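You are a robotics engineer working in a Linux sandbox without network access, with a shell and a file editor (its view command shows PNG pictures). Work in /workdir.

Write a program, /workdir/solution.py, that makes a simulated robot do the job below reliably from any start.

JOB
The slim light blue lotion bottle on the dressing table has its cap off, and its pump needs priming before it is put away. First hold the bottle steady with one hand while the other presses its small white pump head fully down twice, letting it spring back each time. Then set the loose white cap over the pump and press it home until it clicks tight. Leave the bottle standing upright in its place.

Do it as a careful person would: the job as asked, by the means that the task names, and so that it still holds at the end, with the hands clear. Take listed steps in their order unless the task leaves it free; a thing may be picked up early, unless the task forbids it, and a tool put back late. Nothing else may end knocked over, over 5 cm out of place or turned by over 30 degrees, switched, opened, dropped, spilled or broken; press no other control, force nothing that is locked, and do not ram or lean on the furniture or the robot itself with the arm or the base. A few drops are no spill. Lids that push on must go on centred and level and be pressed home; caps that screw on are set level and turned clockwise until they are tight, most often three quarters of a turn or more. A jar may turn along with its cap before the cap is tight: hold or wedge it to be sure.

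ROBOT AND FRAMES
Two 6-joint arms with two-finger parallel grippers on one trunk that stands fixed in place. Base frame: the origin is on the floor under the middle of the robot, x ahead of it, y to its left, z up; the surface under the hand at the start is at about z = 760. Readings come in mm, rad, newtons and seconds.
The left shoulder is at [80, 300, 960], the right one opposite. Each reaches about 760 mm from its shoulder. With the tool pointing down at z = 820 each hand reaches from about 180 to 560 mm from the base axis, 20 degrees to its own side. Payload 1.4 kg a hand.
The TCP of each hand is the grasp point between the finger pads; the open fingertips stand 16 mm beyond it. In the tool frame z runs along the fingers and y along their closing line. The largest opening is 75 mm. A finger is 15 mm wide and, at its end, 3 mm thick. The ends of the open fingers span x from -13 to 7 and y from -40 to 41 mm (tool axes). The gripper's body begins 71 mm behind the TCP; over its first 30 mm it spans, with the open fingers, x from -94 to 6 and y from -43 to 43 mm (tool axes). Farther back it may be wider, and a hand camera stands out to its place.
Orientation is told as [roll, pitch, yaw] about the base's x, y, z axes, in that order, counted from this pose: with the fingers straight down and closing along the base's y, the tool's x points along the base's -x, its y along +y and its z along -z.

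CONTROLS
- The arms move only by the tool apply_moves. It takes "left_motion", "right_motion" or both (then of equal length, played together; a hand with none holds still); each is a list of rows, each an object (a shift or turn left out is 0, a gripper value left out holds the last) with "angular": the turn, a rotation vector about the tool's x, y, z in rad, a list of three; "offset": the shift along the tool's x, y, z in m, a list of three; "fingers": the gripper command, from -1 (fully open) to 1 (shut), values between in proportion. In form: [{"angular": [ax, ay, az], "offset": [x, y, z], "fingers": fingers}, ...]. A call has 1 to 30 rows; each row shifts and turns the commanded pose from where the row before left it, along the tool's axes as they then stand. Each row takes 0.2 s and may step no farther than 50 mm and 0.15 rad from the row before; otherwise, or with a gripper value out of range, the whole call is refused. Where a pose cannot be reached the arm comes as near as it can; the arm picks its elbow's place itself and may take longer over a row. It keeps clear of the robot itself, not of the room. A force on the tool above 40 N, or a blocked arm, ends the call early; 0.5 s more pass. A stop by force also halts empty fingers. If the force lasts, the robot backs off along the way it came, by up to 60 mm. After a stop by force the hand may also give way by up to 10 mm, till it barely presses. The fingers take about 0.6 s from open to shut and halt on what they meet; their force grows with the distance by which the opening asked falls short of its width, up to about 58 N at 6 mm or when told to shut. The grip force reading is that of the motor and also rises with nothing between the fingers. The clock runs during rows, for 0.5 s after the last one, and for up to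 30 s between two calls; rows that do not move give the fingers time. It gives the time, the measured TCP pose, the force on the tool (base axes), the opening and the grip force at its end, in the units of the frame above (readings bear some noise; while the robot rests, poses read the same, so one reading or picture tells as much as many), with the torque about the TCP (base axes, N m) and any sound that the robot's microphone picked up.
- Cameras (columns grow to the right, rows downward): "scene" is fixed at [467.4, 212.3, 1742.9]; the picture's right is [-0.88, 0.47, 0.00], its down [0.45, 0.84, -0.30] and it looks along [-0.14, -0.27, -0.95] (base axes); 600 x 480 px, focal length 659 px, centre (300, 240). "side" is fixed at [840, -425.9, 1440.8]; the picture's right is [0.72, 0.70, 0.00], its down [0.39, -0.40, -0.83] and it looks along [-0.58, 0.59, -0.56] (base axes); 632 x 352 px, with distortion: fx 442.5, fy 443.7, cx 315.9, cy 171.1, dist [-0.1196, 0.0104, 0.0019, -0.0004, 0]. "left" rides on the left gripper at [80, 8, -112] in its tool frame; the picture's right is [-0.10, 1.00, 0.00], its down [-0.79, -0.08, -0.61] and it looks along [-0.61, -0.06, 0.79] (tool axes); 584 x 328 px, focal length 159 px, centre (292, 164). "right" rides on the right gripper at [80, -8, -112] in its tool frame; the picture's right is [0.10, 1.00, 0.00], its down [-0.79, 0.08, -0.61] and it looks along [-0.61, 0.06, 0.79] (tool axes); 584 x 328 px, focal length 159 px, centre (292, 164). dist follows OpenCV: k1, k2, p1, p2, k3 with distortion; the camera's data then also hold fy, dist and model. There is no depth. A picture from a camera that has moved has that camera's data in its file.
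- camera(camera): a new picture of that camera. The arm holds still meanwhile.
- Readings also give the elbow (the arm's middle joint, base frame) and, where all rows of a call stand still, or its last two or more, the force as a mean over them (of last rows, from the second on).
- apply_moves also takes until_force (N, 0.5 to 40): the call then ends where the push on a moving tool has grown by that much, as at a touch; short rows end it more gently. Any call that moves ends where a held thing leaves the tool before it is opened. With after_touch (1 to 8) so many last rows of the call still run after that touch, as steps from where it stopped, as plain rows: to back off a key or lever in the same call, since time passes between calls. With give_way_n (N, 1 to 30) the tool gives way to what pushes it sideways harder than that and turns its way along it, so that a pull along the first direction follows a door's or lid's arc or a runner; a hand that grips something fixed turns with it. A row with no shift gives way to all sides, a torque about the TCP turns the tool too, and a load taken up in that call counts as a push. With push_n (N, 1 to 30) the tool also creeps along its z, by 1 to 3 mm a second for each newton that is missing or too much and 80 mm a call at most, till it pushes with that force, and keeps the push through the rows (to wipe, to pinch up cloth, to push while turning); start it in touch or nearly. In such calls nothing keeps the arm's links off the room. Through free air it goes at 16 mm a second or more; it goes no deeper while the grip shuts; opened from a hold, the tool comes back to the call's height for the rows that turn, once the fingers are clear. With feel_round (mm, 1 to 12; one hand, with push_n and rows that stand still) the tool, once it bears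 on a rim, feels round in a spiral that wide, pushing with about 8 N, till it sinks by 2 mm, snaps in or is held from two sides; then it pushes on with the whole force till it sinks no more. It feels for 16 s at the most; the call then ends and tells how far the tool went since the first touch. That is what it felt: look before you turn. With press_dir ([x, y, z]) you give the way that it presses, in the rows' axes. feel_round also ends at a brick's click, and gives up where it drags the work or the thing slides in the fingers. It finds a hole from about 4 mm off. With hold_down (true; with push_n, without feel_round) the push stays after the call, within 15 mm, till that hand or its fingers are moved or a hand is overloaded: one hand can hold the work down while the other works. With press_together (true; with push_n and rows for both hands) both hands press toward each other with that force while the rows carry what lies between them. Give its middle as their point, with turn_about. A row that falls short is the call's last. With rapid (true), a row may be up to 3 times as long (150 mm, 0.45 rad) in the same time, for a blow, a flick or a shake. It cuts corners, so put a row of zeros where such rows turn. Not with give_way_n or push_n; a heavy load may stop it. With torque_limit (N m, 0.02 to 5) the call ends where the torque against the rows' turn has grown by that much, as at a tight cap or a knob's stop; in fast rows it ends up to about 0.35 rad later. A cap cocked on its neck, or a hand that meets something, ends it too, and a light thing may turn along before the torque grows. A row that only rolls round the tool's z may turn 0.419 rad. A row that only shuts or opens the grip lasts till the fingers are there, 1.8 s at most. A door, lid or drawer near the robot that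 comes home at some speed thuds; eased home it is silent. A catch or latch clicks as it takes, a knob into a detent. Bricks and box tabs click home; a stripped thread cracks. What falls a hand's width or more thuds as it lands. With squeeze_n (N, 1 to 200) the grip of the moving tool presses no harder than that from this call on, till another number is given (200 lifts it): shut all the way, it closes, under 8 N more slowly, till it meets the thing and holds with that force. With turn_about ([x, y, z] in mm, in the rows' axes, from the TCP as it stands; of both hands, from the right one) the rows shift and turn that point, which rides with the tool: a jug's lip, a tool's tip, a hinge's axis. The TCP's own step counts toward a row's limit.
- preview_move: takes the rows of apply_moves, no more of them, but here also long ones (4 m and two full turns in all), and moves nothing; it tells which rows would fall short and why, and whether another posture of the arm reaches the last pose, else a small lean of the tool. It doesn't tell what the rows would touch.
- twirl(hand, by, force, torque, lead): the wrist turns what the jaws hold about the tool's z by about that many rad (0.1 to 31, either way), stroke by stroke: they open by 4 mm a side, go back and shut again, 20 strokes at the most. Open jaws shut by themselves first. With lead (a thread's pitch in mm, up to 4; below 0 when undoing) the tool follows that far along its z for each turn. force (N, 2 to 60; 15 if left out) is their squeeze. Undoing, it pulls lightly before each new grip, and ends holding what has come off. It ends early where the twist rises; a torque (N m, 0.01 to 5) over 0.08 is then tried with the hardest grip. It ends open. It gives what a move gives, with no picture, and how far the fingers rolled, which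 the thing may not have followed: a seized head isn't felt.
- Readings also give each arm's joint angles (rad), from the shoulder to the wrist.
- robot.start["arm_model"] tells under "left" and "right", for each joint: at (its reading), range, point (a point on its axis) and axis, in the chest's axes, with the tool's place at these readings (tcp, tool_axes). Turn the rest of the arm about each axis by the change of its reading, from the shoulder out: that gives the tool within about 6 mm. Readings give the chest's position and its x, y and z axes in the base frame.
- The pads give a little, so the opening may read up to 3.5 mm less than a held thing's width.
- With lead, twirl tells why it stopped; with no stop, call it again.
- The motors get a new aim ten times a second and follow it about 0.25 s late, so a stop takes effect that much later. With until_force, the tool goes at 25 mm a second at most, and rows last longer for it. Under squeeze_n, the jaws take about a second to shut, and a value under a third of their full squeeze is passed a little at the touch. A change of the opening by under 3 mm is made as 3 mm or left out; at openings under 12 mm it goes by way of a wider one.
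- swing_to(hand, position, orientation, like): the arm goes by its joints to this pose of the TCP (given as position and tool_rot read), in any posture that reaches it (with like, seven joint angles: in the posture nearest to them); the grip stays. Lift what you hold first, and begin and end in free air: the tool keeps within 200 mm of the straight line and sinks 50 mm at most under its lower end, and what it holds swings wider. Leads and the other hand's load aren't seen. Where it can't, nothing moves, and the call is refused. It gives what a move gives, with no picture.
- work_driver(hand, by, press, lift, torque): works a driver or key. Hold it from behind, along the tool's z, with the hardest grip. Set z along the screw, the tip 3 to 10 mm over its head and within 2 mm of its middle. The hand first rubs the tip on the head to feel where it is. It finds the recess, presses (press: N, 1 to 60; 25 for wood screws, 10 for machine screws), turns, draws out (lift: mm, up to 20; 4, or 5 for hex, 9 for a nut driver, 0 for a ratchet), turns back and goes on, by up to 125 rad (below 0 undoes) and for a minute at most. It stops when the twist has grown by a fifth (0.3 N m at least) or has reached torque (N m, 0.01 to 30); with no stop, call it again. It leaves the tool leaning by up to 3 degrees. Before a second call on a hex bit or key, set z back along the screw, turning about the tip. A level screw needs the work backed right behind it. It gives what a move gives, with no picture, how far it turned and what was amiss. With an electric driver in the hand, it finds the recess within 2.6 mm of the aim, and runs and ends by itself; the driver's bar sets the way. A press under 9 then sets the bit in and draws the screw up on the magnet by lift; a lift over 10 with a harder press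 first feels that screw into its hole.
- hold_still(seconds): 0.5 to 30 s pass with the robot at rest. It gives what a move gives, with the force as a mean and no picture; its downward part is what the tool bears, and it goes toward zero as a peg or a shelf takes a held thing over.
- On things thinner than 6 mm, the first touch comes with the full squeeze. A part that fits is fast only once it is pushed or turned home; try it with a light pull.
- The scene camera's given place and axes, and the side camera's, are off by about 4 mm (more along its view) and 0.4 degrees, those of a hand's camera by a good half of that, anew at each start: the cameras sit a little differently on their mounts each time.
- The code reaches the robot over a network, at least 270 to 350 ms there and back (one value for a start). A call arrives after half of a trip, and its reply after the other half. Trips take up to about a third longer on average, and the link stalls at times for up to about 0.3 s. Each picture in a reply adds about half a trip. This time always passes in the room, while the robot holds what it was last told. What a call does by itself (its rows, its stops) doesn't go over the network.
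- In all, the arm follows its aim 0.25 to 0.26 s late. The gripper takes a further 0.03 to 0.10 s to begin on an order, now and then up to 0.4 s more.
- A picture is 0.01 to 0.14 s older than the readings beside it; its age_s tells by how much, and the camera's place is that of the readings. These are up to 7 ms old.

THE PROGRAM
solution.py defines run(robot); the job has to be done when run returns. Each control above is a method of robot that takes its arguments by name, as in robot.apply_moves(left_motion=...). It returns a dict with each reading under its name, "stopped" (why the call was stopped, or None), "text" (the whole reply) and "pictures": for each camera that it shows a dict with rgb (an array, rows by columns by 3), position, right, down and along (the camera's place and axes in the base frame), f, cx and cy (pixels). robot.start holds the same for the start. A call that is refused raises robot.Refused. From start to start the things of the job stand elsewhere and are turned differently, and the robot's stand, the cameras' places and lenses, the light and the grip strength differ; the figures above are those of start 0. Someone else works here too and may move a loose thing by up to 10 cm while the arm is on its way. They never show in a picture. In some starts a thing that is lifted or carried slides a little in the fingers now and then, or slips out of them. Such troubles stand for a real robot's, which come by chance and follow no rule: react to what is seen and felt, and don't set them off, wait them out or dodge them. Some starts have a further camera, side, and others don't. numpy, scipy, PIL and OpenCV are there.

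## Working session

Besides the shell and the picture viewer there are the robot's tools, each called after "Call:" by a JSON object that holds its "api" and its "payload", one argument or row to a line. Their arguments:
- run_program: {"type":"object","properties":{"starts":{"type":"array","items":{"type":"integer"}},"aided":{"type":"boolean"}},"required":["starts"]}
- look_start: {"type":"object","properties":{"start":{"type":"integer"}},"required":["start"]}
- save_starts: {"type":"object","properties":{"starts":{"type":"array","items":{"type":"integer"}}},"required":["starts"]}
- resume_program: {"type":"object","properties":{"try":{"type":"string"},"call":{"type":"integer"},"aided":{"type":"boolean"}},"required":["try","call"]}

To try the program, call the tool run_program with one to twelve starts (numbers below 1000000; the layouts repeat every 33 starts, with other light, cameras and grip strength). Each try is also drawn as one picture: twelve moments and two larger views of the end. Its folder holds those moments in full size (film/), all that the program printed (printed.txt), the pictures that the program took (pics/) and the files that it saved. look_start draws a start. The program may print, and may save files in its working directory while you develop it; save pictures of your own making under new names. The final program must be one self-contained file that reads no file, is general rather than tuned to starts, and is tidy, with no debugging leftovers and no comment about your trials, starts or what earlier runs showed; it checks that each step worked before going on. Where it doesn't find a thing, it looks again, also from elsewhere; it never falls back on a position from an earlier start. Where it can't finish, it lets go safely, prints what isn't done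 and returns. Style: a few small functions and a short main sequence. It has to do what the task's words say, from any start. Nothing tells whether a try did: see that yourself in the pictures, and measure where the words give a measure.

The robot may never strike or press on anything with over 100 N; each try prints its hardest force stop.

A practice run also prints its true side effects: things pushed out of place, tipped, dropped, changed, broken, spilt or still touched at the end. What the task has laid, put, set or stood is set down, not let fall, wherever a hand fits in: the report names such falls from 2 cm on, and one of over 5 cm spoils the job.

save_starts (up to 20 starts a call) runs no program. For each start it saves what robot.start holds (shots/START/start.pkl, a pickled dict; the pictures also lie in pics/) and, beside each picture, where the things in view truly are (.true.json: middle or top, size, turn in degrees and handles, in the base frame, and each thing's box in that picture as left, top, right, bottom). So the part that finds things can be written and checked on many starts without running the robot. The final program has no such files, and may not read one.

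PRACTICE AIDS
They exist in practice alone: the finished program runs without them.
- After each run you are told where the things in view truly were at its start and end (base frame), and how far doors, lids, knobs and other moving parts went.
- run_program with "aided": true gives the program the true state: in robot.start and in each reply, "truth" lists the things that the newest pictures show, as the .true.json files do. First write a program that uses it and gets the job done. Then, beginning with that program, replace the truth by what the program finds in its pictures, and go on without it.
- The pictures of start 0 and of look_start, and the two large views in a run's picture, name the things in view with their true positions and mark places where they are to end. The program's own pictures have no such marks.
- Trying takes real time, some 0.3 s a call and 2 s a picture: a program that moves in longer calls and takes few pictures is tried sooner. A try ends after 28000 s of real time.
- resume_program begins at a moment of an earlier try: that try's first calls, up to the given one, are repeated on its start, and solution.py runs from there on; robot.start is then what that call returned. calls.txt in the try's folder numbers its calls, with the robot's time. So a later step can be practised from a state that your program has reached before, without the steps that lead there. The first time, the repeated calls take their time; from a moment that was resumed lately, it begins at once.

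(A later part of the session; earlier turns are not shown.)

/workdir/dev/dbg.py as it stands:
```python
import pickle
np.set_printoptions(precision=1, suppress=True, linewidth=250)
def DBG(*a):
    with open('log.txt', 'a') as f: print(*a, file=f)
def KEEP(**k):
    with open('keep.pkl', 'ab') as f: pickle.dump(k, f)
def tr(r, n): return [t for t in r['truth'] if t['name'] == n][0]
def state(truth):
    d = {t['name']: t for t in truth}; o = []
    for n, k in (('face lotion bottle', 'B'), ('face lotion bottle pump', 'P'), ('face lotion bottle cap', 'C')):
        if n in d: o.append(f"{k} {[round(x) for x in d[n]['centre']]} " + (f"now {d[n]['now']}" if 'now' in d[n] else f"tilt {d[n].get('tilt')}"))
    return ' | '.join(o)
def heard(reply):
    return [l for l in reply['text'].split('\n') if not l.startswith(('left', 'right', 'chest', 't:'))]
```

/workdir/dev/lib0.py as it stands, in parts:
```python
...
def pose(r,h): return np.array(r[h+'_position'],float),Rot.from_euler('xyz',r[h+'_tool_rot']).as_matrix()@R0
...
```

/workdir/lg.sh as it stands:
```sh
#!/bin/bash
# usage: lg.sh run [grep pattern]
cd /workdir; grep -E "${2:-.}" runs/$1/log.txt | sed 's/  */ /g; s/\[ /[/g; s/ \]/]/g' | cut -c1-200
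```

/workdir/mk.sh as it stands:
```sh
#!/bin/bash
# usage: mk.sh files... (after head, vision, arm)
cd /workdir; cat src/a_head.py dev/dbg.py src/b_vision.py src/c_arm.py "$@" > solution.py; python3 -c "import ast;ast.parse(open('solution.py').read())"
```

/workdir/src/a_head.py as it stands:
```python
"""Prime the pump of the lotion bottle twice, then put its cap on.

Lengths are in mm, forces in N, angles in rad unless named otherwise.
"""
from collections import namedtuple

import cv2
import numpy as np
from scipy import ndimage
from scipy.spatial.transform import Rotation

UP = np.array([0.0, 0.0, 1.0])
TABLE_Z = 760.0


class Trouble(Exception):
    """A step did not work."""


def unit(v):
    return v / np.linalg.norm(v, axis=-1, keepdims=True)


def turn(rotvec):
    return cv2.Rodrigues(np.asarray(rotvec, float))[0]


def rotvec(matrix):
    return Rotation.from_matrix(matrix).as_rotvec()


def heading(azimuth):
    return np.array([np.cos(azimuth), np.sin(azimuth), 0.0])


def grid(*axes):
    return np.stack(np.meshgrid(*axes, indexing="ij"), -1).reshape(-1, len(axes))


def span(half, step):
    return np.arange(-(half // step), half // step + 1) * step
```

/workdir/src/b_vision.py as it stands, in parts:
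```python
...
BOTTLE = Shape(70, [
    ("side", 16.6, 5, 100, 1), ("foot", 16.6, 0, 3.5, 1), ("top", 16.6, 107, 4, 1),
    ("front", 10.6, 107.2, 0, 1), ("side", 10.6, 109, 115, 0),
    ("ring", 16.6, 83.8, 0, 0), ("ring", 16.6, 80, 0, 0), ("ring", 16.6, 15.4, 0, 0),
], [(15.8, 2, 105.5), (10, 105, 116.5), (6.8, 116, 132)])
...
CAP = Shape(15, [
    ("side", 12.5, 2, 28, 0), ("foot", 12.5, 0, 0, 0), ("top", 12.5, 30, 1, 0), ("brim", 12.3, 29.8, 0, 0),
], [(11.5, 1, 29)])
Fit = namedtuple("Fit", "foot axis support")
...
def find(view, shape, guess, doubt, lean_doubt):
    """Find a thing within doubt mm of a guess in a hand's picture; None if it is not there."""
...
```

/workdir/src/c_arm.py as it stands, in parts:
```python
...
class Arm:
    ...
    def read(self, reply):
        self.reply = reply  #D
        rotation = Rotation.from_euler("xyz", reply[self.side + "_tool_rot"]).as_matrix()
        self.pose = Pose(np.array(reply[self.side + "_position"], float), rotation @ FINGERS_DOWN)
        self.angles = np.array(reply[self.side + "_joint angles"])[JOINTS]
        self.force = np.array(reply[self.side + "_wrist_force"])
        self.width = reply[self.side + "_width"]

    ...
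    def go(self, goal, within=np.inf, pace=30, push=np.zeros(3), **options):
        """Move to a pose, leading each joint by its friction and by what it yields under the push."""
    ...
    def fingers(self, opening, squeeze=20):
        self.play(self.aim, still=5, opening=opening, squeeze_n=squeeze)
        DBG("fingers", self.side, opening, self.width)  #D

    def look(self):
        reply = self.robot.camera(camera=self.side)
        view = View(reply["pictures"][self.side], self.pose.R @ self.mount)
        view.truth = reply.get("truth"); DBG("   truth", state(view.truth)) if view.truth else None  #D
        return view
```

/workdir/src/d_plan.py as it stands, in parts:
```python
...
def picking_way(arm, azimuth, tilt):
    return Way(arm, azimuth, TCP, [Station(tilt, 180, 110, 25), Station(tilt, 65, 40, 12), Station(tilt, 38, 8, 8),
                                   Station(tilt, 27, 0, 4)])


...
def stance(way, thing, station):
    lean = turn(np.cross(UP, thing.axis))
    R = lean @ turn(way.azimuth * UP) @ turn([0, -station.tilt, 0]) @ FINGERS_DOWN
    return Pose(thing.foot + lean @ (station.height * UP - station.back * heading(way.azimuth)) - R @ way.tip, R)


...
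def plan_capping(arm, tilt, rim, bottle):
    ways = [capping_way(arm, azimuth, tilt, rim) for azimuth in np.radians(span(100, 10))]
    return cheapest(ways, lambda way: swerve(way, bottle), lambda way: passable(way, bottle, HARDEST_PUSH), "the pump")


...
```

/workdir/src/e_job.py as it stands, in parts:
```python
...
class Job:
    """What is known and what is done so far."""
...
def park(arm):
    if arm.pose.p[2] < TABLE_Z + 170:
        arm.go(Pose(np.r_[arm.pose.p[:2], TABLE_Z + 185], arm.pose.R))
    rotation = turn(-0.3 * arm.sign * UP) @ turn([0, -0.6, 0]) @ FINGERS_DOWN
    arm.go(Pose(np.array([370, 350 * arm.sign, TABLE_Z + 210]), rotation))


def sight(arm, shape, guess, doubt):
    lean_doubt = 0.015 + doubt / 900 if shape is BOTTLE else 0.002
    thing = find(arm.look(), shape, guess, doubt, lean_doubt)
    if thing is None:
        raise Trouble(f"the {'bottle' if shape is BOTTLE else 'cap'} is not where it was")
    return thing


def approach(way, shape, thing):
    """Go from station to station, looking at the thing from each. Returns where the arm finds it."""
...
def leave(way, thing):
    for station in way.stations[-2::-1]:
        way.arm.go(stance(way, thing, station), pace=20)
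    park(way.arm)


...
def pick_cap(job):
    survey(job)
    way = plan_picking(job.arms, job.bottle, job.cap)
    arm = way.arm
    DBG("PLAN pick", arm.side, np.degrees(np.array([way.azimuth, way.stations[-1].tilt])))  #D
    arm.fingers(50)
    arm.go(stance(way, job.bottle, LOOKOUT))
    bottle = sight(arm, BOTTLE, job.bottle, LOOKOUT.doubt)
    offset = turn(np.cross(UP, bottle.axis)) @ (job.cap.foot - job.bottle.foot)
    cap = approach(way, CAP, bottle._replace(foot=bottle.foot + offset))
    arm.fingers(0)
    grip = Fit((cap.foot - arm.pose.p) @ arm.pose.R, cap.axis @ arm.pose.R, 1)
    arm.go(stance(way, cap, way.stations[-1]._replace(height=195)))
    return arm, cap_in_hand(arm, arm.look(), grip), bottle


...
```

```bash
cd /workdir && ls runs/012_start2 runs/012_start2/film && cat shots/2/pics/000_scene.true.json | head -80; for s in 0 2 5 7; do echo == $s; ./lg.sh 012_start$s 'PROBE|truth' | grep -B1 PROBE | grep -v '^--' | cut -c1-110; done
```

```text
runs/012_start2:
calls.txt
film
film.png
keep.pkl
log.txt
pics
printed.txt
solution.py

runs/012_start2/film:
00_0s.png
01_12s.png
02_23s.png
03_47s.png
04_58s.png
05_78s.png
06_89s.png
07_106s.png
08_120s.png
09_141s.png
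10_158s.png
11_176s.png
{"time_s": 0.0, "things": [{"name": "face lotion bottle", "centre": [369.0, -144.0, 818.0], "size": [34.0, 34.0, 116.0], "yaw": 135.0, "tilt": 0, "foot_top_z": [760.0, 876.0], "box": [371, 223, 402, 265]}, {"name": "face lotion bottle pump", "centre": [369.0, -144.0, 886.0], "handles": [[369.0, -144.0, 893.0]], "moves": "slides", "axis": [0.0, 0.0, -1.0], "now": -0.0, "shut_open": [0.0, 4.0], "box": [387, 222, 398, 235]}, {"name": "honey cream jar lid", "centre": [625.0, 365.0, 797.0], "size": [62.0, 62.0, 12.0], "yaw": -75.0, "tilt": 0, "foot_top_z": [791.0, 803.0], "box": [79, 47, 118, 82]}, {"name": "honey cream jar", "centre": [625.0, 365.0, 780.0], "size": [62.0, 61.0, 40.0], "yaw": -75.0, "tilt": 0, "foot_top_z": [760.0, 799.0], "box": [83, 63, 122, 89]}, {"name": "aloe cream jar lid", "centre": [660.0, 280.0, 803.0], "size": [58.0, 58.0, 19.0], "yaw": -15.0, "tilt": 0, "foot_top_z": [794.0, 813.0], "box": [134, 35, 170, 68]}, {"name": "face lotion bottle cap", "centre": [440.0, 50.0, 775.0], "size": [25.0, 25.0, 30.0], "yaw": -90.0, "tilt": 0, "foot_top_z": [760.0, 790.0], "box": [259, 184, 275, 205]}, {"name": "expired clay mask jar lid", "centre": [640.0, 190.0, 798.0], "size": [58.0, 58.0, 15.0], "yaw": -90.0, "tilt": 0, "foot_top_z": [791.0, 806.0], "box": [185, 52, 220, 86]}, {"name": "aloe cream jar", "centre": [660.0, 280.0, 782.0], "size": [58.0, 57.0, 44.0], "yaw": -15.0, "tilt": 0, "foot_top_z": [760.0, 804.0], "box": [137, 52, 173, 79]}, {"name": "expired clay mask jar", "centre": [640.0, 190.0, 781.0], "size": [58.0, 57.0, 42.0], "yaw": -90.0, "tilt": 0, "foot_top_z": [760.0, 802.0], "box": [187, 70, 222, 95]}, {"name": "shea butter jar lid", "centre": [678.0, 339.0, 795.0], "size": [44.0, 44.0, 12.0], "yaw": -16.0, "tilt": 0, "foot_top_z":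 [789.0, 801.0], "box": [108, 28, 135, 54]}, {"name": "shea butter jar", "centre": [678.0, 339.0, 779.0], "size": [44.0, 43.0, 37.0], "yaw": -16.0, "tilt": 0, "foot_top_z": [760.0, 797.0], "box": [111, 39, 136, 63]}, {"name": "sleep cream jar lid", "centre": [660.0, 445.0, 797.0], "size": [60.0, 60.0, 17.0], "yaw": -132.0, "tilt": 0, "foot_top_z": [789.0, 806.0], "box": [72, 37, 77, 52]}, {"name": "give-away box", "centre": [700.0, -320.0, 805.0], "size": [240.0, 180.0, 90.0], "yaw": -92.0, "tilt": 0, "foot_top_z": [760.0, 850.0], "box": [428, 0, 596, 136]}, {"name": "lip balm stick cap", "centre": [640.0, 110.0, 816.0], "size": [17.0, 17.0, 27.0], "yaw": -90.0, "tilt": 0, "foot_top_z": [802.0, 829.0], "box": [243, 60, 254, 78]}, {"name": "sleep cream jar", "centre": [660.0, 445.0, 781.0], "size": [60.0, 59.0, 42.0], "yaw": -132.0, "tilt": 0, "foot_top_z": [760.0, 802.0], "box": [61, 39, 82, 68]}, {"name": "lip balm stick", "centre": [640.0, 110.0, 792.0], "size": [17.0, 17.0, 64.0], "yaw": -90.0, "tilt": 0, "foot_top_z": [760.0, 824.0], "box": [244, 73, 256, 91]}]}== 0
 truth B [477, 45, 818] tilt 0 | P [477, 45, 886] now -0.0 | C [490, 100, 775] tilt 0
PROBE 0 tip [0.5 -0.4 0.] 141.1 F [-10.5 -8.3 -3.5]
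 truth B [477, 45, 818] tilt 0 | P [477, 45, 885] now 1.8 | C [490, 100, 775] tilt 0
PROBE 12 tip [-0.3 -1.2 -0.1] 129.4 F [-3.4 -3.5 8.3]
 truth B [477, 45, 818] tilt 0 | P [477, 45, 883] now 3.5 | C [490, 100, 775] tilt 0
PROBE 20 tip [-0.4 -0.5 -0.] 127.0 F [-1.2 -1.1 15.1]
 truth B [477, 45, 818] tilt 0 | P [477, 45, 882] now 4.0 | C [490, 100, 775] tilt 0
PROBE 30 tip [0.1 -1.4 -0.] 122.2 F [-2.4 -1.7 23.6]
 truth B [477, 45, 818] tilt 0 | P [477, 45, 886] now -0.0 | C [490, 100, 775] tilt 0
PROBE 0 tip [-1. -0.9 -0.1] 145.2 F [-5.1 -3.2 -1.4]
 truth B [477, 45, 818] tilt 0 | P [476, 44, 882] now 4.0 | C [490, 100, 775] tilt 0
PROBE 30 tip [1.7 2.8 0.1] 118.4 F [1.2 0.1 24.5]
 truth B [477, 44, 818] tilt 0 | P [477, 44, 886] now -0.0 | C [490, 100, 775] tilt 0
PROBE 0 tip [-0.1 0.2 0.] 146.1 F [5.4 5. 1.5]
== 2
 truth B [366, -145, 819] tilt 1 | P [365, -145, 887] now -0.0 | C [440, 50, 775] tilt 0
PROBE 0 tip [0.5 0.9 0.] 142.1 F [-1.4 -1.7 0.6]
 truth B [366, -145, 818] tilt 1 | P [365, -145, 884] now 2.3 | C [440, 50, 775] tilt 0
PROBE 12 tip [0.9 1.7 0.1] 128.1 F [-0.8 -0.5 10.5]
 truth B [366, -145, 818] tilt 1 | P [364, -145, 883] now 3.7 | C [440, 50, 775] tilt 0
PROBE 20 tip [0.4 1. 0.] 127.6 F [0. 1.1 13.7]
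 truth B [365, -145, 818] tilt 1 | P [364, -145, 883] now 4.0 | C [440, 50, 775] tilt 0
PROBE 30 tip [-0.2 0.5 0.] 126.1 F [2. 1.1 20.5]
 truth B [365, -145, 818] tilt 1 | P [364, -145, 887] now -0.0 | C [440, 50, 775] tilt 0
PROBE 0 tip [-0.9 1.9 0.1] 140.2 F [3.7 1.3 -0.6]
 truth B [365, -145, 818] tilt 1 | P [364, -145, 883] now 4.0 | C [440, 50, 775] tilt 0
PROBE 30 tip [0.3 -0.4 -0.] 123.9 F [1.3 1.2 23.8]
 truth B [365, -145, 818] tilt 1 | P [364, -146, 887] now -0.0 | C [440, 50, 775] tilt 0
PROBE 0 tip [0.9 0.8 0.] 136.7 F [3.2 2.9 -1.7]
== 5
 truth B [590, 120, 818] tilt 1 | P [590, 120, 887] now -0.0 | C [540, 100, 775] tilt 0
PROBE 0 tip [0.1 0.8 -0.] 142.5 F [3.4 -1.1 0.2]
 truth B [590, 119, 818] tilt 0 | P [590, 119, 884] now 2.8 | C [540, 100, 775] tilt 0
PROBE 12 tip [2. 3.2 -0.] 134.6 F [0.8 1.5 12.1]
 truth B [591, 119, 818] tilt 0 | P [591, 119, 882] now 4.0 | C [540, 100, 775] tilt 0
PROBE 20 tip [3. 4.6 0.] 134.6 F [-1.9 -0.6 19.]
 truth B [591, 119, 818] tilt 0 | P [591, 119, 882] now 4.0 | C [540, 100, 775] tilt 0
PROBE 30 tip [3.4 1.7 -0.1] 122.2 F [-5.1 0.3 26.7]
 truth B [590, 119, 818] tilt 0 | P [590, 120, 886] now -0.0 | C [540, 100, 775] tilt 0
PROBE 0 tip [1.1 4.9 0.] 151.0 F [-3.4 0.9 -0.7]
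 truth B [590, 119, 818] tilt 0 | P [590, 119, 882] now 4.0 | C [540, 100, 775] tilt 0
PROBE 30 tip [2. -3.2 0.1] 124.0 F [-5.9 1. 28.3]
 truth B [590, 120, 818] tilt 0 | P [590, 120, 887] now -0.0 | C [540, 100, 775] tilt 0
PROBE 0 tip [1.1 4. -0.1] 147.9 F [-11.9 1.3 -1.3]
== 7
```

```bash
cd /workdir && cat > dev/x_cap1.py <<'EOF'
def cap_pose(way, bottle, height, back=0, side=0, roll=0):
    ahead = unit(heading(way.azimuth) - bottle.axis * (heading(way.azimuth) @ bottle.axis))
    left = np.cross(bottle.axis, ahead)
    rim = bottle.foot + height * bottle.axis - back * ahead + side * left
    return stance(way, Fit(rim, turn(-np.radians(roll) * ahead) @ bottle.axis, 1), way.stations[-1]._replace(height=0))

def rel(truth, az):
    d = {t['name']: t for t in truth}
    B, P, C = d['face lotion bottle'], d['face lotion bottle pump'], d['face lotion bottle cap']
    ax = -np.array(P['axis']); r = np.array(C['centre']) - P['centre']; lat = r - (r @ ax) * ax
    f, l = heading(az), heading(az + np.pi / 2)
    return f"T fwd {lat @ f:.1f} left {lat @ l:.1f} rim {r @ ax + 126.5 - 15:.1f} Btilt {np.degrees(ax @ f):.1f},{np.degrees(ax @ l):.1f} Ctilt {C['tilt']} now {P['now']} B {B['centre'][:2]}"

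def run(robot):
    job = Job(robot)
    try:
        for arm in job.arms:
            park(arm)
        arm, grip, bottle = pick_cap(job)
        tilt = np.arctan2(-grip.axis[0], -grip.axis[2])
        way = plan_capping(arm, tilt, grip.foot, job.bottle)
        bottle = approach(way, BOTTLE, bottle)
        def measure(tag, keep=True):
            nonlocal bottle, grip, way
            view = arm.look()
            b = find(view, BOTTLE, bottle, 5, 0.02) or bottle
            g = find(view, CAP, Fit(arm.pose.p + arm.pose.R @ grip.foot, arm.pose.R @ grip.axis, 1), 4, 0.03)
            c = g or Fit(arm.pose.p + arm.pose.R @ grip.foot, arm.pose.R @ grip.axis, 0)
            if keep:
                bottle = b
                grip = Fit(0.5 * grip.foot + 0.5 * (c.foot - arm.pose.p) @ arm.pose.R, grip.axis, 1)
                way = way._replace(tip=grip.foot)
            rim = c.foot - b.foot; lat = rim - (rim @ b.axis) * b.axis
            DBG("M", tag, f"V fwd {lat @ heading(way.azimuth):.1f} left {lat @ heading(way.azimuth + np.pi / 2):.1f} rim {rim @ b.axis:.1f}", rel(view.truth, way.azimuth), "F", arm.force, arm.snapped)
        for roll, back, side in TRIALS:
            DBG("M trial", roll, back, side)
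            arm.go(cap_pose(way, bottle, 141), within=1, pace=10); measure("above")
            arm.go(cap_pose(way, bottle, 138, back), within=1, pace=5); measure("above")
            arm.go(cap_pose(way, bottle, 126, back), within=1, pace=5); measure("126")
            if roll:
                arm.go(cap_pose(way, bottle, 122, back, side, roll), within=1, pace=5); measure("122", False)
                arm.go(cap_pose(way, bottle, 114, back, side, roll), pace=2); measure("114r", False)
                arm.go(cap_pose(way, bottle, 112, back), pace=3); measure("112", False)
            else:
                arm.go(cap_pose(way, bottle, 119, back, side), within=0.8, pace=5); measure("119", False)
                arm.go(cap_pose(way, bottle, 112.5, back, side), pace=2); measure("112", False)
            DBG("reply truth", 'truth' in arm.reply, list(arm.reply['pictures']))
            if arm.snapped: break
            arm.go(cap_pose(way, bottle, 125), pace=5)
        arm.fingers(55)
        leave(way, bottle)
    except Trouble as trouble:
        DBG("M Not done:", trouble)
TRIALS = [(0, 0, 0), (0, 0, 1), (0, 0, -1), (0, 0, 2), (0, 0, -2), (12, 0, 4), (12, 1.5, 4), (12, -1.5, 4), (12, 0, 2), (8, 0, 2)]
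EOF
sed -i 's/Station(tilt, 27, 0, 4)\]/Station(tilt, 23, 0, 4)]/' src/d_plan.py
python3 - <<'EOF'
s=open('/workdir/src/e_job.py').read()
s=s.replace('''    cap = approach(way, CAP, bottle._replace(foot=bottle.foot + offset))
    arm.fingers(0)
''','''    cap = approach(way._replace(stations=way.stations[:2]), CAP, bottle._replace(foot=bottle.foot + offset))
    for station in way.stations[2:]:
        arm.go(stance(way, cap, station), within=1.5, pace=10)
    sight(arm, CAP, cap, 6)
    arm.fingers(0)
''')
open('/workdir/src/e_job.py','w').write(s)
EOF
./mk.sh src/d_plan.py src/e_job.py dev/x_cap1.py
```

```text
(no output)
```

Call:
{"api": "run_program", "payload": {
  "starts": [2,5],
  "aided": true
}}

```text
start 2: the program ran to its end; ended at 334 s after 267 calls; force stops 0; side effects: none; picture: runs/013_start2/film.png
truly, at the start (base frame, mm): face lotion bottle middle [369.0, -144.0, 818.0], turned 135.0 degrees; face lotion bottle pump middle [369.0, -144.0, 886.0], slid to -0.0 (shut 0.0, open 4.0); honey cream jar lid middle [625.0, 365.0, 797.0], turned -75.0 degrees; honey cream jar middle [625.0, 365.0, 780.0], turned -75.0 degrees; aloe cream jar lid middle [660.0, 280.0, 803.0], turned -15.0 degrees; face lotion bottle cap middle [440.0, 50.0, 775.0], turned -90.0 degrees; expired clay mask jar lid middle [640.0, 190.0, 798.0], turned -90.0 degrees; aloe cream jar middle [660.0, 280.0, 782.0], turned -15.0 degrees; expired clay mask jar middle [640.0, 190.0, 781.0], turned -90.0 degrees; shea butter jar lid middle [678.0, 339.0, 795.0], turned -16.0 degrees; shea butter jar middle [678.0, 339.0, 779.0], turned -16.0 degrees; sleep cream jar lid middle [660.0, 445.0, 797.0], turned -132.0 degrees; give-away box middle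 [700.0, -320.0, 805.0], turned -92.0 degrees; lip balm stick cap middle [640.0, 110.0, 816.0], turned -90.0 degrees; sleep cream jar middle [660.0, 445.0, 781.0], turned -132.0 degrees; lip balm stick middle [640.0, 110.0, 792.0], turned -90.0 degrees
truly, at the end (base frame, mm): face lotion bottle middle [369.0, -144.0, 818.0], turned 135.0 degrees; face lotion bottle pump middle [369.0, -144.0, 886.0], slid to -0.0 (shut 0.0, open 4.0); face lotion bottle cap middle [435.0, -127.0, 773.0], turned -74.0 degrees; honey cream jar lid middle [625.0, 365.0, 797.0], turned -75.0 degrees; honey cream jar middle [625.0, 365.0, 780.0], turned -75.0 degrees; aloe cream jar lid middle [660.0, 280.0, 803.0], turned -15.0 degrees; sleep cream jar lid middle [660.0, 445.0, 797.0], turned -132.0 degrees; aloe cream jar middle [660.0, 280.0, 782.0], turned -15.0 degrees; shea butter jar lid middle [678.0, 339.0, 795.0], turned -16.0 degrees; expired clay mask jar lid middle [640.0, 190.0, 798.0], turned -90.0 degrees; sleep cream jar middle [660.0, 445.0, 781.0], turned -132.0 degrees; day cream jar lid middle [635.0, 525.0, 798.0], turned -40.0 degrees; shea butter jar middle [678.0, 339.0, 779.0], turned -16.0 degrees; expired clay mask jar middle [640.0, 190.0, 781.0], turned -90.0 degrees; day cream jar middle [635.0, 525.0, 781.0], turned -40.0 degrees; give-away box middle [700.0, -320.0, 805.0], turned -92.0 degrees
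truly, parts that move: face lotion bottle pump slides from 0 (shut) to 4 (open) mm: -0 at the start, -0 to -0 on the way, -0 at the end

start 5: the program ran to its end; ended at 320 s after 264 calls; force stops 0; side effects: none; picture: runs/013_start5/film.png
truly, at the start (base frame, mm): face lotion bottle middle [591.0, 119.0, 818.0], turned 135.0 degrees; face lotion bottle pump middle [591.0, 119.0, 886.0], slid to -0.0 (shut 0.0, open 4.0); face lotion bottle cap middle [540.0, 100.0, 775.0], turned -90.0 degrees; honey cream jar lid middle [725.0, 415.0, 797.0], turned -75.0 degrees; expired clay mask jar lid middle [740.0, 240.0, 798.0], turned -90.0 degrees; honey cream jar middle [725.0, 415.0, 780.0], turned -75.0 degrees; expired clay mask jar middle [740.0, 240.0, 781.0], turned -90.0 degrees; aloe cream jar lid middle [760.0, 330.0, 803.0], turned -15.0 degrees; lip balm stick cap middle [740.0, 160.0, 816.0], turned -90.0 degrees; aloe cream jar middle [760.0, 330.0, 782.0], turned -15.0 degrees; lip balm stick middle [740.0, 160.0, 792.0], turned -90.0 degrees; shea butter jar lid middle [778.0, 389.0, 795.0], turned -16.0 degrees; shea butter jar middle [778.0, 389.0, 779.0], turned -16.0 degrees; give-away box middle [800.0, -270.0, 805.0], turned -92.0 degrees; lip balm stick cap middle [760.0, 110.0, 816.0], turned -70.0 degrees; enzyme mask jar lid middle [802.0, 294.0, 783.0], turned 5.0 degrees
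truly, at the end (base frame, mm): face lotion bottle middle [591.0, 119.0, 818.0], turned 134.0 degrees; face lotion bottle pump middle [591.0, 119.0, 886.0], slid to -0.0 (shut 0.0, open 4.0); face lotion bottle cap middle [594.0, 125.0, 886.0], turned -136.0 degrees; honey cream jar lid middle [725.0, 415.0, 797.0], turned -75.0 degrees; honey cream jar middle [725.0, 415.0, 780.0], turned -75.0 degrees; expired clay mask jar lid middle [740.0, 240.0, 798.0], turned -90.0 degrees; aloe cream jar lid middle [760.0, 330.0, 803.0], turned -15.0 degrees; retinol cream jar lid middle [457.0, 729.0, 794.0], turned 0.0 degrees; expired clay mask jar middle [740.0, 240.0, 781.0], turned -90.0 degrees; aloe cream jar middle [760.0, 330.0, 782.0], turned -15.0 degrees; lip balm stick cap middle [740.0, 160.0, 816.0], turned -90.0 degrees; shea butter jar lid middle [778.0, 389.0, 795.0], turned -16.0 degrees; slotted basket middle [365.0, 736.0, 755.0], turned -90.0 degrees
truly, parts that move: face lotion bottle pump slides from 0 (shut) to 4 (open) mm: -0 at the start, -0 to -0 on the way, -0 at the end
```

```bash
cd /workdir && for s in 2 5; do echo == $s; ./lg.sh 013_start$s '^M |^grip' | grep -v 'M above' | cut -c1-150 | head -48; done; ./lg.sh 013_start2 'reply truth' | head -1
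```

```text
== 2
grip [10.8 -0.6 17.6] 37.8
M trial 0 0 0
M 126 V fwd -1.4 left -0.0 rim 126.6 T fwd -0.8 left 0.6 rim 126.5 Btilt 0.0,0.0 Ctilt 1 now -0.0 B [369.0, -144.0] F [-2.6 6.4 -2.1] False
M 119 V fwd -0.3 left -0.7 rim 117.8 T fwd 0.8 left -0.6 rim 117.5 Btilt 0.0,0.0 Ctilt 1 now -0.0 B [369.0, -144.0] F [0.7 -1.8 -1.] False
M 112 V fwd -2.0 left -0.2 rim 112.5 T fwd 0.0 left 0.0 rim 111.5 Btilt 0.0,0.0 Ctilt 1 now -0.0 B [369.0, -144.0] F [0.6 -0.8 1.7] False
M trial 0 0 1
M 126 V fwd 1.0 left -0.8 rim 125.7 T fwd 1.4 left 0.1 rim 125.5 Btilt 0.0,0.0 Ctilt 1 now -0.0 B [369.0, -144.0] F [-3. 3.8 -0.7] False
M 119 V fwd 1.2 left 0.5 rim 116.6 T fwd 0.6 left 0.8 rim 116.5 Btilt 0.0,0.0 Ctilt 1 now -0.0 B [369.0, -144.0] F [1.3 -2.4 -1.2] False
M 112 V fwd 6.1 left 0.8 rim 116.6 T fwd 6.3 left 1.2 rim 115.5 Btilt -0.4,0.4 Ctilt 0 now -0.0 B [369.0, -144.0] F [1.1 -3.8 1.6] False
M trial 0 0 -1
M 126 V fwd 1.7 left 0.7 rim 124.6 T fwd -0.1 left 1.4 rim 125.5 Btilt 0.0,0.0 Ctilt 1 now -0.0 B [369.0, -144.0] F [2.4 -1.3 -1.1] False
M 119 V fwd 0.2 left -0.7 rim 125.8 T fwd 1.4 left 0.1 rim 124.5 Btilt 0.0,0.0 Ctilt 0 now -0.0 B [369.0, -144.0] F [-1. 2.4 0.5] False
M 112 V fwd 0.6 left -1.2 rim 118.3 T fwd 0.8 left -0.6 rim 118.5 Btilt 0.0,0.0 Ctilt 0 now -0.0 B [369.0, -144.0] F [-0.5 1.6 1.] False
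M trial 0 0 2
M 126 V fwd 2.4 left -0.6 rim 124.0 T fwd 2.2 left -0.5 rim 123.5 Btilt 0.0,0.0 Ctilt 1 now -0.0 B [369.0, -144.0] F [-1.4 2. -1.] False
M 119 V fwd 1.0 left 2.1 rim 118.7 T fwd 0.5 left 2.2 rim 118.5 Btilt 0.0,0.0 Ctilt 1 now -0.0 B [369.0, -144.0] F [1.5 -2.2 -0.4] False
M 112 V fwd 2.9 left 2.5 rim 116.8 T fwd 3.3 left 2.4 rim 116.5 Btilt 0.0,0.0 Ctilt 0 now -0.0 B [369.0, -144.0] F [2. -3.7 1.9] False
M trial 0 0 -2
M 126 V fwd 0.6 left -0.8 rim 127.2 T fwd -1.4 left -0.1 rim 128.5 Btilt 0.0,0.0 Ctilt 1 now -0.0 B [369.0, -144.0] F [1. -0.9 0.2] False
M 119 V fwd -0.7 left 0.1 rim 119.4 T fwd -2.2 left 0.5 rim 120.5 Btilt 0.0,0.0 Ctilt 1 now -0.0 B [369.0, -144.0] F [-4.7 7.4 -1.] False
M 112 V fwd -1.9 left 0.0 rim 116.2 T fwd -2.2 left 0.5 rim 116.5 Btilt 0.0,0.0 Ctilt 0 now -0.0 B [369.0, -144.0] F [-1.9 2.4 1.7] False
M trial 12 0 4
M 126 V fwd -1.3 left 0.0 rim 126.4 T fwd -0.8 left 0.6 rim 125.5 Btilt 0.0,0.0 Ctilt 1 now -0.0 B [369.0, -144.0] F [-2.2 0.7 0.6] False
M 122 V fwd -2.0 left 3.3 rim 124.8 T fwd 0.1 left 6.2 rim 122.6 Btilt 0.3,1.2 Ctilt 12 now -0.0 B [370.0, -143.0] F [-4.2 5.4 -2.7] False
M 114r V fwd 0.3 left 2.1 rim 118.5 T fwd 1.1 left 4.2 rim 116.6 Btilt -0.6,2.0 Ctilt 12 now -0.0 B [370.0, -142.0] F [0.5 -1.9 0.6] False
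M 112 V fwd 2.0 left 4.4 rim 116.5 T fwd 2.4 left 4.5 rim 116.5 Btilt 0.0,0.0 Ctilt 1 now -0.0 B [369.0, -144.0] F [-4.6 8.7 -1.2] False
M trial 12 1.5 4
M 126 V fwd -1.2 left -0.8 rim 125.4 T fwd -1.4 left -0.1 rim 125.5 Btilt 0.0,0.0 Ctilt 1 now -0.0 B [369.0, -144.0] F [-4.3 6.8 0.] False
M 122 V fwd -3.5 left 3.1 rim 124.7 T fwd -2.7 left 6.0 rim 122.6 Btilt -0.1,0.8 Ctilt 12 now -0.0 B [370.0, -144.0] F [3.2 -4.5 -0.1] False
M 114r V fwd -4.0 left 1.9 rim 118.0 T fwd -3.4 left 5.2 rim 116.6 Btilt 0.7,1.7 Ctilt 12 now -0.0 B [371.0, -143.0] F [-2.3 2.2 -0.2] False
M 112 V fwd -0.3 left 3.9 rim 116.5 T fwd -0.4 left 4.2 rim 116.5 Btilt 0.0,0.0 Ctilt 1 now -0.0 B [369.0, -144.0] F [-2.6 5.4 -1.] False
M trial 12 -1.5 4
M 126 V fwd -0.2 left 0.7 rim 128.2 T fwd 0.6 left 0.8 rim 127.5 Btilt 0.0,0.0 Ctilt 1 now -0.0 B [369.0, -144.0] F [-2. 2.3 -0.8] False
M 122 V fwd 1.4 left 3.3 rim 124.5 T fwd 2.3 left 7.2 rim 122.5 Btilt -0.4,0.4 Ctilt 12 now -0.0 B [369.0, -144.0] F [2.2 -2.8 1.6] False
M 114r V fwd -2.4 left 1.7 rim 117.4 T fwd 1.1 left 4.3 rim 115.6 Btilt -0.5,1.2 Ctilt 12 now -0.0 B [370.0, -143.0] F [3.2 -4.2 1.3] False
M 112 V fwd 1.9 left 2.6 rim 116.1 T fwd 0.3 left 3.6 rim 115.5 Btilt 1.2,-0.3 Ctilt 1 now -0.0 B [370.0, -145.0] F [-4.9 10.5 0.3] False
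M trial 12 0 2
M 126 V fwd -0.6 left -0.7 rim 126.7 T fwd 0.0 left 0.0 rim 126.5 Btilt 0.0,0.0 Ctilt 1 now -0.0 B [369.0, -144.0] F [-3.4 4.3 -0.7] False
M 122 V fwd -0.2 left 3.1 rim 124.8 T fwd 0.8 left 7.2 rim 123.5 Btilt 0.0,0.0 Ctilt 12 now -0.0 B [369.0, -144.0] F [2.1 -4.1 0.2] False
M 114r V fwd -3.1 left 1.8 rim 118.2 T fwd -1.1 left 4.8 rim 115.6 Btilt -0.1,0.8 Ctilt 12 now -0.0 B [370.0, -144.0] F [-3.6 1.8 0.5] False
M 112 V fwd 0.2 left 3.6 rim 117.3 T fwd 1.2 left 2.9 rim 115.5 Btilt 0.0,0.0 Ctilt 1 now -0.0 B [369.0, -144.0] F [-0.6 3.8 0.4] False
M trial 8 0 2
M 126 V fwd 1.2 left 0.1 rim 123.8 T fwd 2.1 left 0.9 rim 123.5 Btilt 0.0,0.0 Ctilt 1 now -0.0 B [369.0, -144.0] F [1.7 -3.6 0.5] False
M 122 V fwd -0.8 left 2.1 rim 124.7 T fwd 1.0 left 4.3 rim 123.5 Btilt 0.0,0.0 Ctilt 8 now -0.0 B [369.0, -144.0] F [1.8 -4.1 -1.3] False
M 114r V fwd -0.9 left 2.5 rim 120.8 T fwd 0.3 left 5.0 rim 119.5 Btilt 0.0,0.0 Ctilt 8 now -0.0 B [369.0, -144.0] F [-1.4 0.3 1.6] False
M 112 V fwd -0.7 left 2.7 rim 117.6 T fwd 1.2 left 2.9 rim 116.5 Btilt 0.0,0.0 Ctilt 1 now -0.0 B [369.0, -144.0] F [-2.4 4.5 -0.2] False
== 5
grip [18.5 -0.9 13.5] 48.3
M trial 0 0 0
M 126 V fwd -1.9 left 0.9 rim 126.4 T fwd -1.6 left 1.5 rim 127.5 Btilt 0.0,0.0 Ctilt 1 now -0.0 B [591.0, 119.0] F [-1.3 1.6 1.8] False
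M 119 V fwd -1.0 left 1.0 rim 118.9 T fwd -0.3 left 0.9 rim 119.5 Btilt 0.0,0.0 Ctilt 1 now -0.0 B [591.0, 119.0] F [2.5 -0.5 1.5] False
M 112 V fwd 1.2 left 0.3 rim 115.9 T fwd 0.9 left 0.3 rim 116.5 Btilt 0.0,0.0 Ctilt 2 now -0.0 B [591.0, 119.0] F [-3.8 2.2 1.5] False
M trial 0 0 1
M 126 V fwd -0.1 left -0.5 rim 126.3 T fwd 0.3 left -0.9 rim 127.5 Btilt 0.0,0.0 Ctilt 1 now -0.0 B [591.0, 119.0] F [-8.8 2.7 -0.7] False
M 119 V fwd 0.3 left 1.8 rim 119.8 T fwd 0.3 left 2.2 rim 120.5 Btilt 0.0,0.0 Ctilt 1 now -0.0 B [591.0, 119.0] F [2.1 -0.7 1.6] False
M 112 V fwd 2.0 left 1.6 rim 115.7 T fwd 1.5 left 1.6 rim 116.5 Btilt 0.0,0.0 Ctilt 1 now -0.0 B [591.0, 119.0] F [0.4 0.5 3.7] False
M trial 0 0 -1
M 126 V fwd 0.9 left -1.4 rim 126.7 T fwd 0.3 left -0.9 rim 127.5 Btilt 0.0,0.0 Ctilt 1 now -0.0 B [591.0, 119.0] F [-4.5 1.8 0.4] False
M 119 V fwd -0.1 left -1.4 rim 118.3 T fwd 0.3 left -0.9 rim 118.5 Btilt 0.0,0.0 Ctilt 1 now -0.0 B [591.0, 119.0] F [3.7 -1.4 -0.6] False
M 112 V fwd 1.9 left -0.9 rim 115.6 T fwd 1.3 left -0.6 rim 116.5 Btilt 0.0,0.0 Ctilt 1 now -0.0 B [591.0, 119.0] F [-1.1 0.2 3.] False
M trial 0 0 2
M 126 V fwd 0.9 left 0.7 rim 127.0 T fwd 0.6 left 1.3 rim 127.5 Btilt 0.0,0.0 Ctilt 1 now -0.0 B [591.0, 119.0] F [0.6 -0.2 2.1] False
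M 119 V fwd 1.6 left 1.1 rim 120.8 T fwd 0.6 left 1.3 rim 121.5 Btilt 0.0,0.0 Ctilt 1 now -0.0 B [591.0, 119.0] F [-2.4 1. -0.2] False
M 112 V fwd 2.9 left 1.1 rim 115.4 T fwd 2.8 left 1.0 rim 116.5 Btilt 0.0,0.0 Ctilt 1 now -0.0 B [591.0, 119.0] F [0.3 0.1 2.2] False
M trial 0 0 -2
M 126 V fwd 0.8 left 0.2 rim 128.3 T fwd 0.9 left 0.3 rim 129.5 Btilt 0.0,0.0 Ctilt 1 now -0.0 B [591.0, 119.0] F [-3.1 0.9 -0.1] False
M 119 V fwd -0.8 left 0.1 rim 119.3 T fwd -0.9 left -0.3 rim 120.5 Btilt 0.0,0.0 Ctilt 0 now -0.0 B [591.0, 119.0] F [-3.4 1.6 -0.3] False
M 112 V fwd 1.1 left -0.0 rim 115.8 T fwd 0.9 left 0.3 rim 116.5 Btilt 0.0,0.0 Ctilt 1 now -0.0 B [591.0, 119.0] F [0.3 -0.9 3.2] False
M trial 12 0 4
M 126 V fwd -0.2 left -0.0 rim 127.7 T fwd 0.0 left 0.0 rim 128.5 Btilt 0.0,0.0 Ctilt 1 now -0.0 B [591.0, 119.0] F [-2.3 1. 1.6] False
M 122 V fwd -0.5 left 4.0 rim 122.5 T fwd 1.4 left 7.9 rim 122.5 Btilt 0.0,0.0 Ctilt 12 now -0.0 B [591.0, 119.0] F [-1.5 0.3 -0.1] False
M 114r V fwd 1.0 left 2.8 rim 116.5 T fwd 1.7 left 7.0 rim 116.5 Btilt 0.0,0.0 Ctilt 12 now -0.0 B [591.0, 119.0] F [-2.8 -0.6 1.7] False
M 112 V fwd 4.7 left 4.4 rim 119.5 T fwd 2.2 left 5.1 rim 116.6 Btilt 1.8,0.0 Ctilt 2 now -0.0 B [593.0, 118.0] F [8. -2.6 1.] False
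M trial 12 1.5 4
M 126 V fwd -1.0 left -0.0 rim 126.7 T fwd -2.2 left 0.3 rim 127.5 Btilt 0.0,0.0 Ctilt 1 now -0.0 B [591.0, 119.0] F [-4.8 2. -0.7] False
M 122 V fwd -2.1 left 1.9 rim 120.8 T fwd -0.8 left 5.0 rim 121.5 Btilt 0.0,0.0 Ctilt 12 now -0.0 B [591.0, 119.0] F [5.8 -1.1 0.6] False
M 114r V fwd -0.0 left 1.5 rim 115.4 T fwd 0.5 left 4.4 rim 115.5 Btilt 0.0,0.0 Ctilt 12 now -0.0 B [591.0, 119.0] F [1.8 -1. 2.2] False
M 112 V fwd 2.5 left 0.6 rim 118.2 T fwd -0.9 left 2.0 rim 116.4 Btilt 2.2,-1.0 Ctilt 2 now -0.0 B [593.0, 117.0] F [2.7 -1. -0.5] False
M trial 12 -1.5 4
M 126 V fwd 0.7 left -0.0 rim 126.3 T fwd 0.9 left 0.3 rim 127.5 Btilt 0.0,0.0 Ctilt 0 now -0.0 B [591.0, 119.0] F [-5.4 2.1 -0.4] False
M 122 V fwd 0.9 left 3.2 rim 122.2 T fwd 2.0 left 6.1 rim 122.5 Btilt 0.0,0.0 Ctilt 12 now -0.0 B [591.0, 119.0] F [-5.4 1. -0.5] False
M 114r V fwd 2.1 left 3.4 rim 116.1 T fwd 3.0 left 6.4 rim 116.5 Btilt 0.0,0.0 Ctilt 12 now -0.0 B [591.0, 119.0] F [-4.1 2. 1.8] False
M 112 V fwd 6.8 left 0.4 rim 116.0 T fwd 8.6 left -0.1 rim 116.4 Btilt -0.5,-0.2 Ctilt 1 now -0.0 B [591.0, 119.0] F [4.6 -1.1 0.8] False
M trial 12 0 2
M 126 V fwd 2.1 left -0.0 rim 128.1 T fwd 2.2 left -0.3 rim 128.5 Btilt 0.0,0.0 Ctilt 0 now -0.0 B [591.0, 119.0] F [-2.6 0.4 1.6] False
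M 122 V fwd -0.9 left 1.0 rim 120.7 T fwd 0.5 left 4.4 rim 120.5 Btilt 0.0,0.0 Ctilt 12 now -0.0 B [591.0, 119.0] F [3.9 -1.2 -1.5] False
M 114r V fwd 1.2 left 1.6 rim 116.3 T fwd 1.5 left 4.8 rim 116.5 Btilt 0.0,0.0 Ctilt 12 now -0.0 B [591.0, 119.0] F [-1.2 -0.6 2.5] False
M 112 V fwd 5.4 left 3.0 rim 118.9 T fwd 2.5 left 4.3 rim 116.5 Btilt 2.2,-1.0 Ctilt 1 now -0.0 B [593.0, 118.0] F [5.9 -1.2 1.4] False
M trial 8 0 2
M 126 V fwd 0.7 left -0.7 rim 128.6 T fwd 1.3 left -0.6 rim 129.5 Btilt 0.0,0.0 Ctilt 0 now -0.0 B [591.0, 119.0] F [-1.5 1.2 -0.5] False
M 122 V fwd -1.6 left -0.0 rim 121.2 T fwd 0.3 left 2.2 rim 121.5 Btilt 0.0,0.0 Ctilt 8 now -0.0 B [591.0, 119.0] F [-1. -0.8 -1.1] False
M 114r V fwd 1.4 left 0.9 rim 116.6 T fwd 2.1 left 2.9 rim 116.5 Btilt 0.0,0.0 Ctilt 8 now -0.0 B [591.0, 119.0] F [-1.7 0.3 1.5] False
M 112 V fwd 5.4 left 1.5 rim 115.6 T fwd 4.7 left 1.7 rim 116.5 Btilt 0.0,0.0 Ctilt 1 now -0.0 B [591.0, 119.0] F [1.6 0.6 1.4] False
reply truth True []
```

```bash
cd /workdir && ls runs/013_start2/pics | tail -6; ls runs/013_start5/pics | tail -4; ls runs/013_start5/film; tail -12 runs/013_start2/log.txt | cut -c1-170; python3 - <<'EOF'
import json,glob
for s in (2,5):
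    f=sorted(glob.glob(f'/workdir/runs/013_start{s}/pics/*.png'))
    print(len(f),f[-1])
EOF
```

```text
296_left.json
296_left.png
298_left.json
298_left.png
300_left.json
300_left.png
294_left.json
294_left.png
296_left.json
296_left.png
00_0s.png
01_19s.png
02_35s.png
03_57s.png
04_75s.png
05_99s.png
06_117s.png
07_148s.png
08_175s.png
09_219s.png
10_259s.png
11_320s.png
go left [ 379.3 -141.9  893.7] err [-0.3  0.2 -4.1] F [-2.4  4.5 -0.2] w 24.1 t 322.5
   truth B [369, -144, 818] tilt 0 | P [369, -144, 886] now -0.0 | C [372, -143, 891] tilt 1
find bottle 0.66 0.73 moved [-1.  -2.1 -1.8] -> [ 382.4 -136.2  760.1] [-1.9 -4.4]
find cap 0.39 0.61 moved [ 0.6 -0.7 -0.2] -> [ 380.1 -143.   877.6] [-1.2 -3.8]
M 112 V fwd -0.7 left 2.7 rim 117.6 T fwd 1.2 left 2.9 rim 116.5 Btilt 0.0,0.0 Ctilt 1 now -0.0 B [369.0, -144.0] F [-2.4  4.5 -0.2] False
reply truth True []
go left [ 378.8 -142.8  906.6] err [-0.7  0.1  0.5] F [-1.8  3.3 -1.3] w 24.1 t 324.5
fingers left 55 55.2
   TEXT ['heard: thud']
go left [ 355.2 -118.   937.5] err [-2.4  1.3 -2.7] F [ 5.5 -6.4  0.8] w 55.2 t 328.2
go left [319.1 -77.3 959. ] err [ 0.3 -0.  -2.1] F [ 3.8 -5.2  2.2] w 55.2 t 329.6
go left [370. 350. 970.] err [-0.8  1.7  2.1] F [-2.4 -2.4 -1.3] w 55.2 t 333.5
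72 /workdir/runs/013_start2/pics/300_left.png
72 /workdir/runs/013_start5/pics/296_left.png
```

View /workdir/runs/013_start5/film.png

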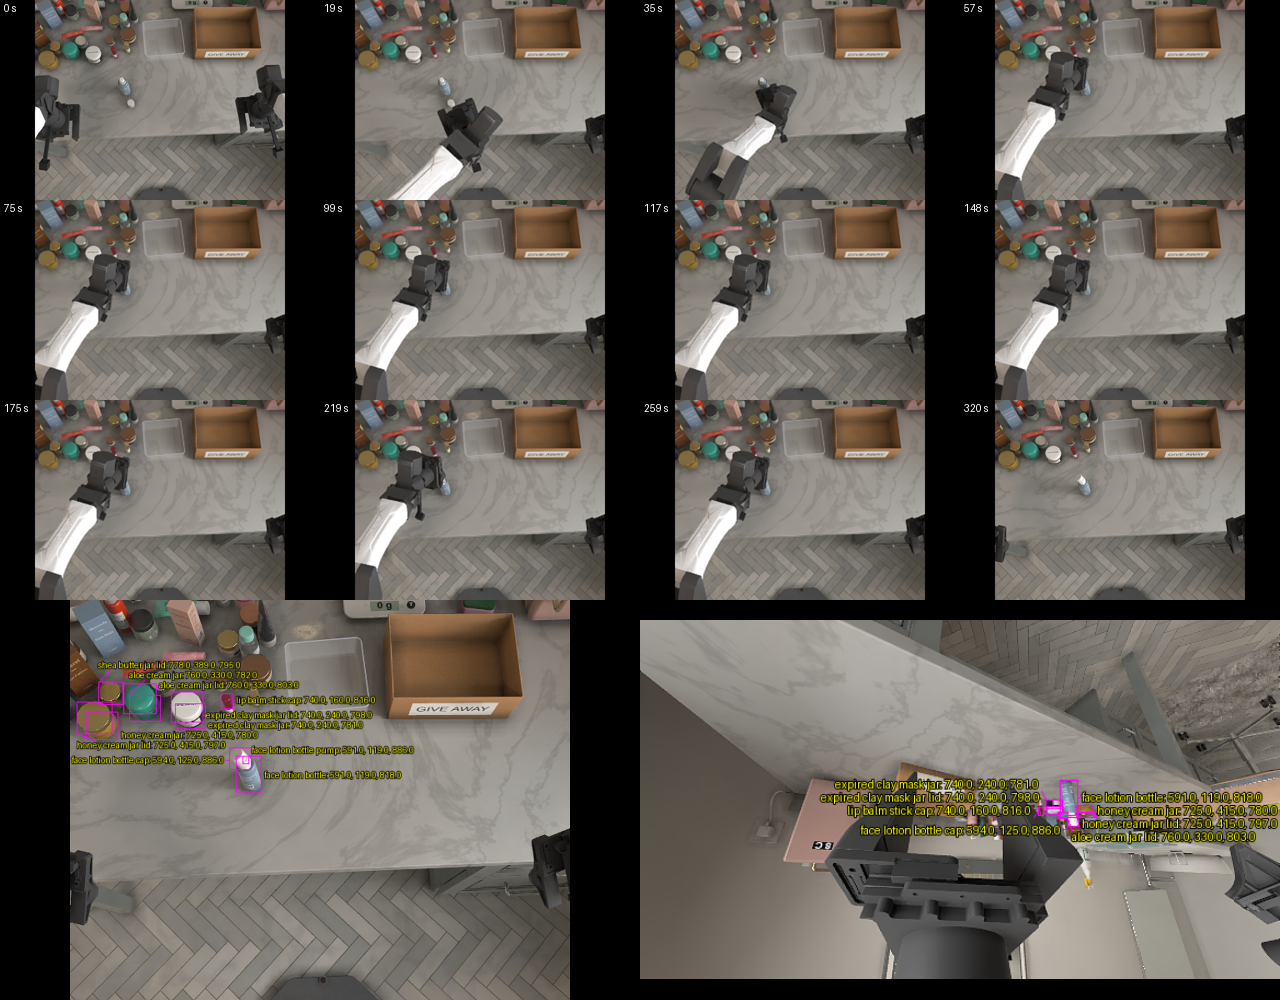

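```bash
cd /workdir && cat > dev/x_cap2.py <<'EOF'
def cap_pose(way, bottle, height, back=0, side=0, tip=0):
    ahead = unit(heading(way.azimuth) - bottle.axis * (heading(way.azimuth) @ bottle.axis))
    left = np.cross(bottle.axis, ahead)
    rim = bottle.foot + height * bottle.axis - back * ahead + side * left
    return stance(way, Fit(rim, turn(-np.radians(tip) * left) @ bottle.axis, 1), way.stations[-1]._replace(height=0))

def rel(truth, az):
    d = {t['name']: t for t in truth}
    B, P, C = d['face lotion bottle'], d['face lotion bottle pump'], d['face lotion bottle cap']
    ax = -np.array(P['axis']); r = np.array(C['centre']) - P['centre']; lat = r - (r @ ax) * ax
    f, l = heading(az), heading(az + np.pi / 2)
    return f"T {lat @ f:.0f},{lat @ l:.0f},{r @ ax + 126.5 - 15:.1f} Bt {np.degrees(ax @ f):.1f},{np.degrees(ax @ l):.1f} Ct {C['tilt']}" + (f" now {P['now']}" if P['now'] else "")

def run(robot):
    job = Job(robot)
    try:
        for arm in job.arms:
            park(arm)
        arm, grip, bottle = pick_cap(job)
        tilt = np.arctan2(-grip.axis[0], -grip.axis[2])
        way = plan_capping(arm, tilt, grip.foot, job.bottle)
        bottle = approach(way, BOTTLE, bottle)
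        out = []
        def note(tag):
            out.append(f"{tag}: {rel(arm.reply['truth'], way.azimuth)} Fz {arm.force[2]:.0f}")
        def measure():
            nonlocal bottle, grip, way
            view = arm.look()
            bottle = find(view, BOTTLE, bottle, 5, 0.02) or bottle
            c = find(view, CAP, Fit(arm.pose.p + arm.pose.R @ grip.foot, arm.pose.R @ grip.axis, 1), 4, 0.03)
            if c:
                grip = Fit(0.5 * grip.foot + 0.5 * (c.foot - arm.pose.p) @ arm.pose.R, grip.axis, 1)
                way = way._replace(tip=grip.foot)
        for tip, back, side in TRIALS:
            out.append(f"M trial {tip} {back} {side}")
            arm.go(cap_pose(way, bottle, 139), within=1, pace=10); measure()
            arm.go(cap_pose(way, bottle, 126), within=1, pace=5); measure()
            if tip:
                arm.go(cap_pose(way, bottle, 120, back, side, tip), within=1, pace=5); note("a")
                arm.go(cap_pose(way, bottle, 113.5, back, side, tip), pace=2); note("b")
                arm.go(cap_pose(way, bottle, 113, -3, side, tip), pace=2); note("c")
                arm.go(cap_pose(way, bottle, 111, -1, side, 0), pace=4); note("d")
            else:
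                arm.go(cap_pose(way, bottle, 119, back, side), within=1, pace=5); note("a")
                reply = robot.apply_moves(**{arm.side + "_motion": [{}] * 3}, push_n=5, feel_round=4, press_dir=list(-bottle.axis @ arm.pose.R))
                arm.read(reply); note("feel"); out.append(str(heard(reply)))
                arm.snapped |= "snap" in reply["text"]
                arm.aim = arm.pose
            DBG(" | ".join(out)); out.clear()
            if arm.snapped: break
            arm.go(cap_pose(way, bottle, 125), pace=5)
    except Trouble as trouble:
        DBG("M Not done:", trouble, out)
TRIALS = [(10, 3, 0), (10, 3, 0), (10, 3, 1), (10, 3, -1), (10, 5, 0), (10, 1, 0), (6, 3, 0), (6, 3, 0), (-10, -3, 0), (0, 0, 0), (0, 2, 0), (0, 2, 1)]
EOF
./mk.sh src/d_plan.py src/e_job.py dev/x_cap2.py
```

```text
(no output)
```

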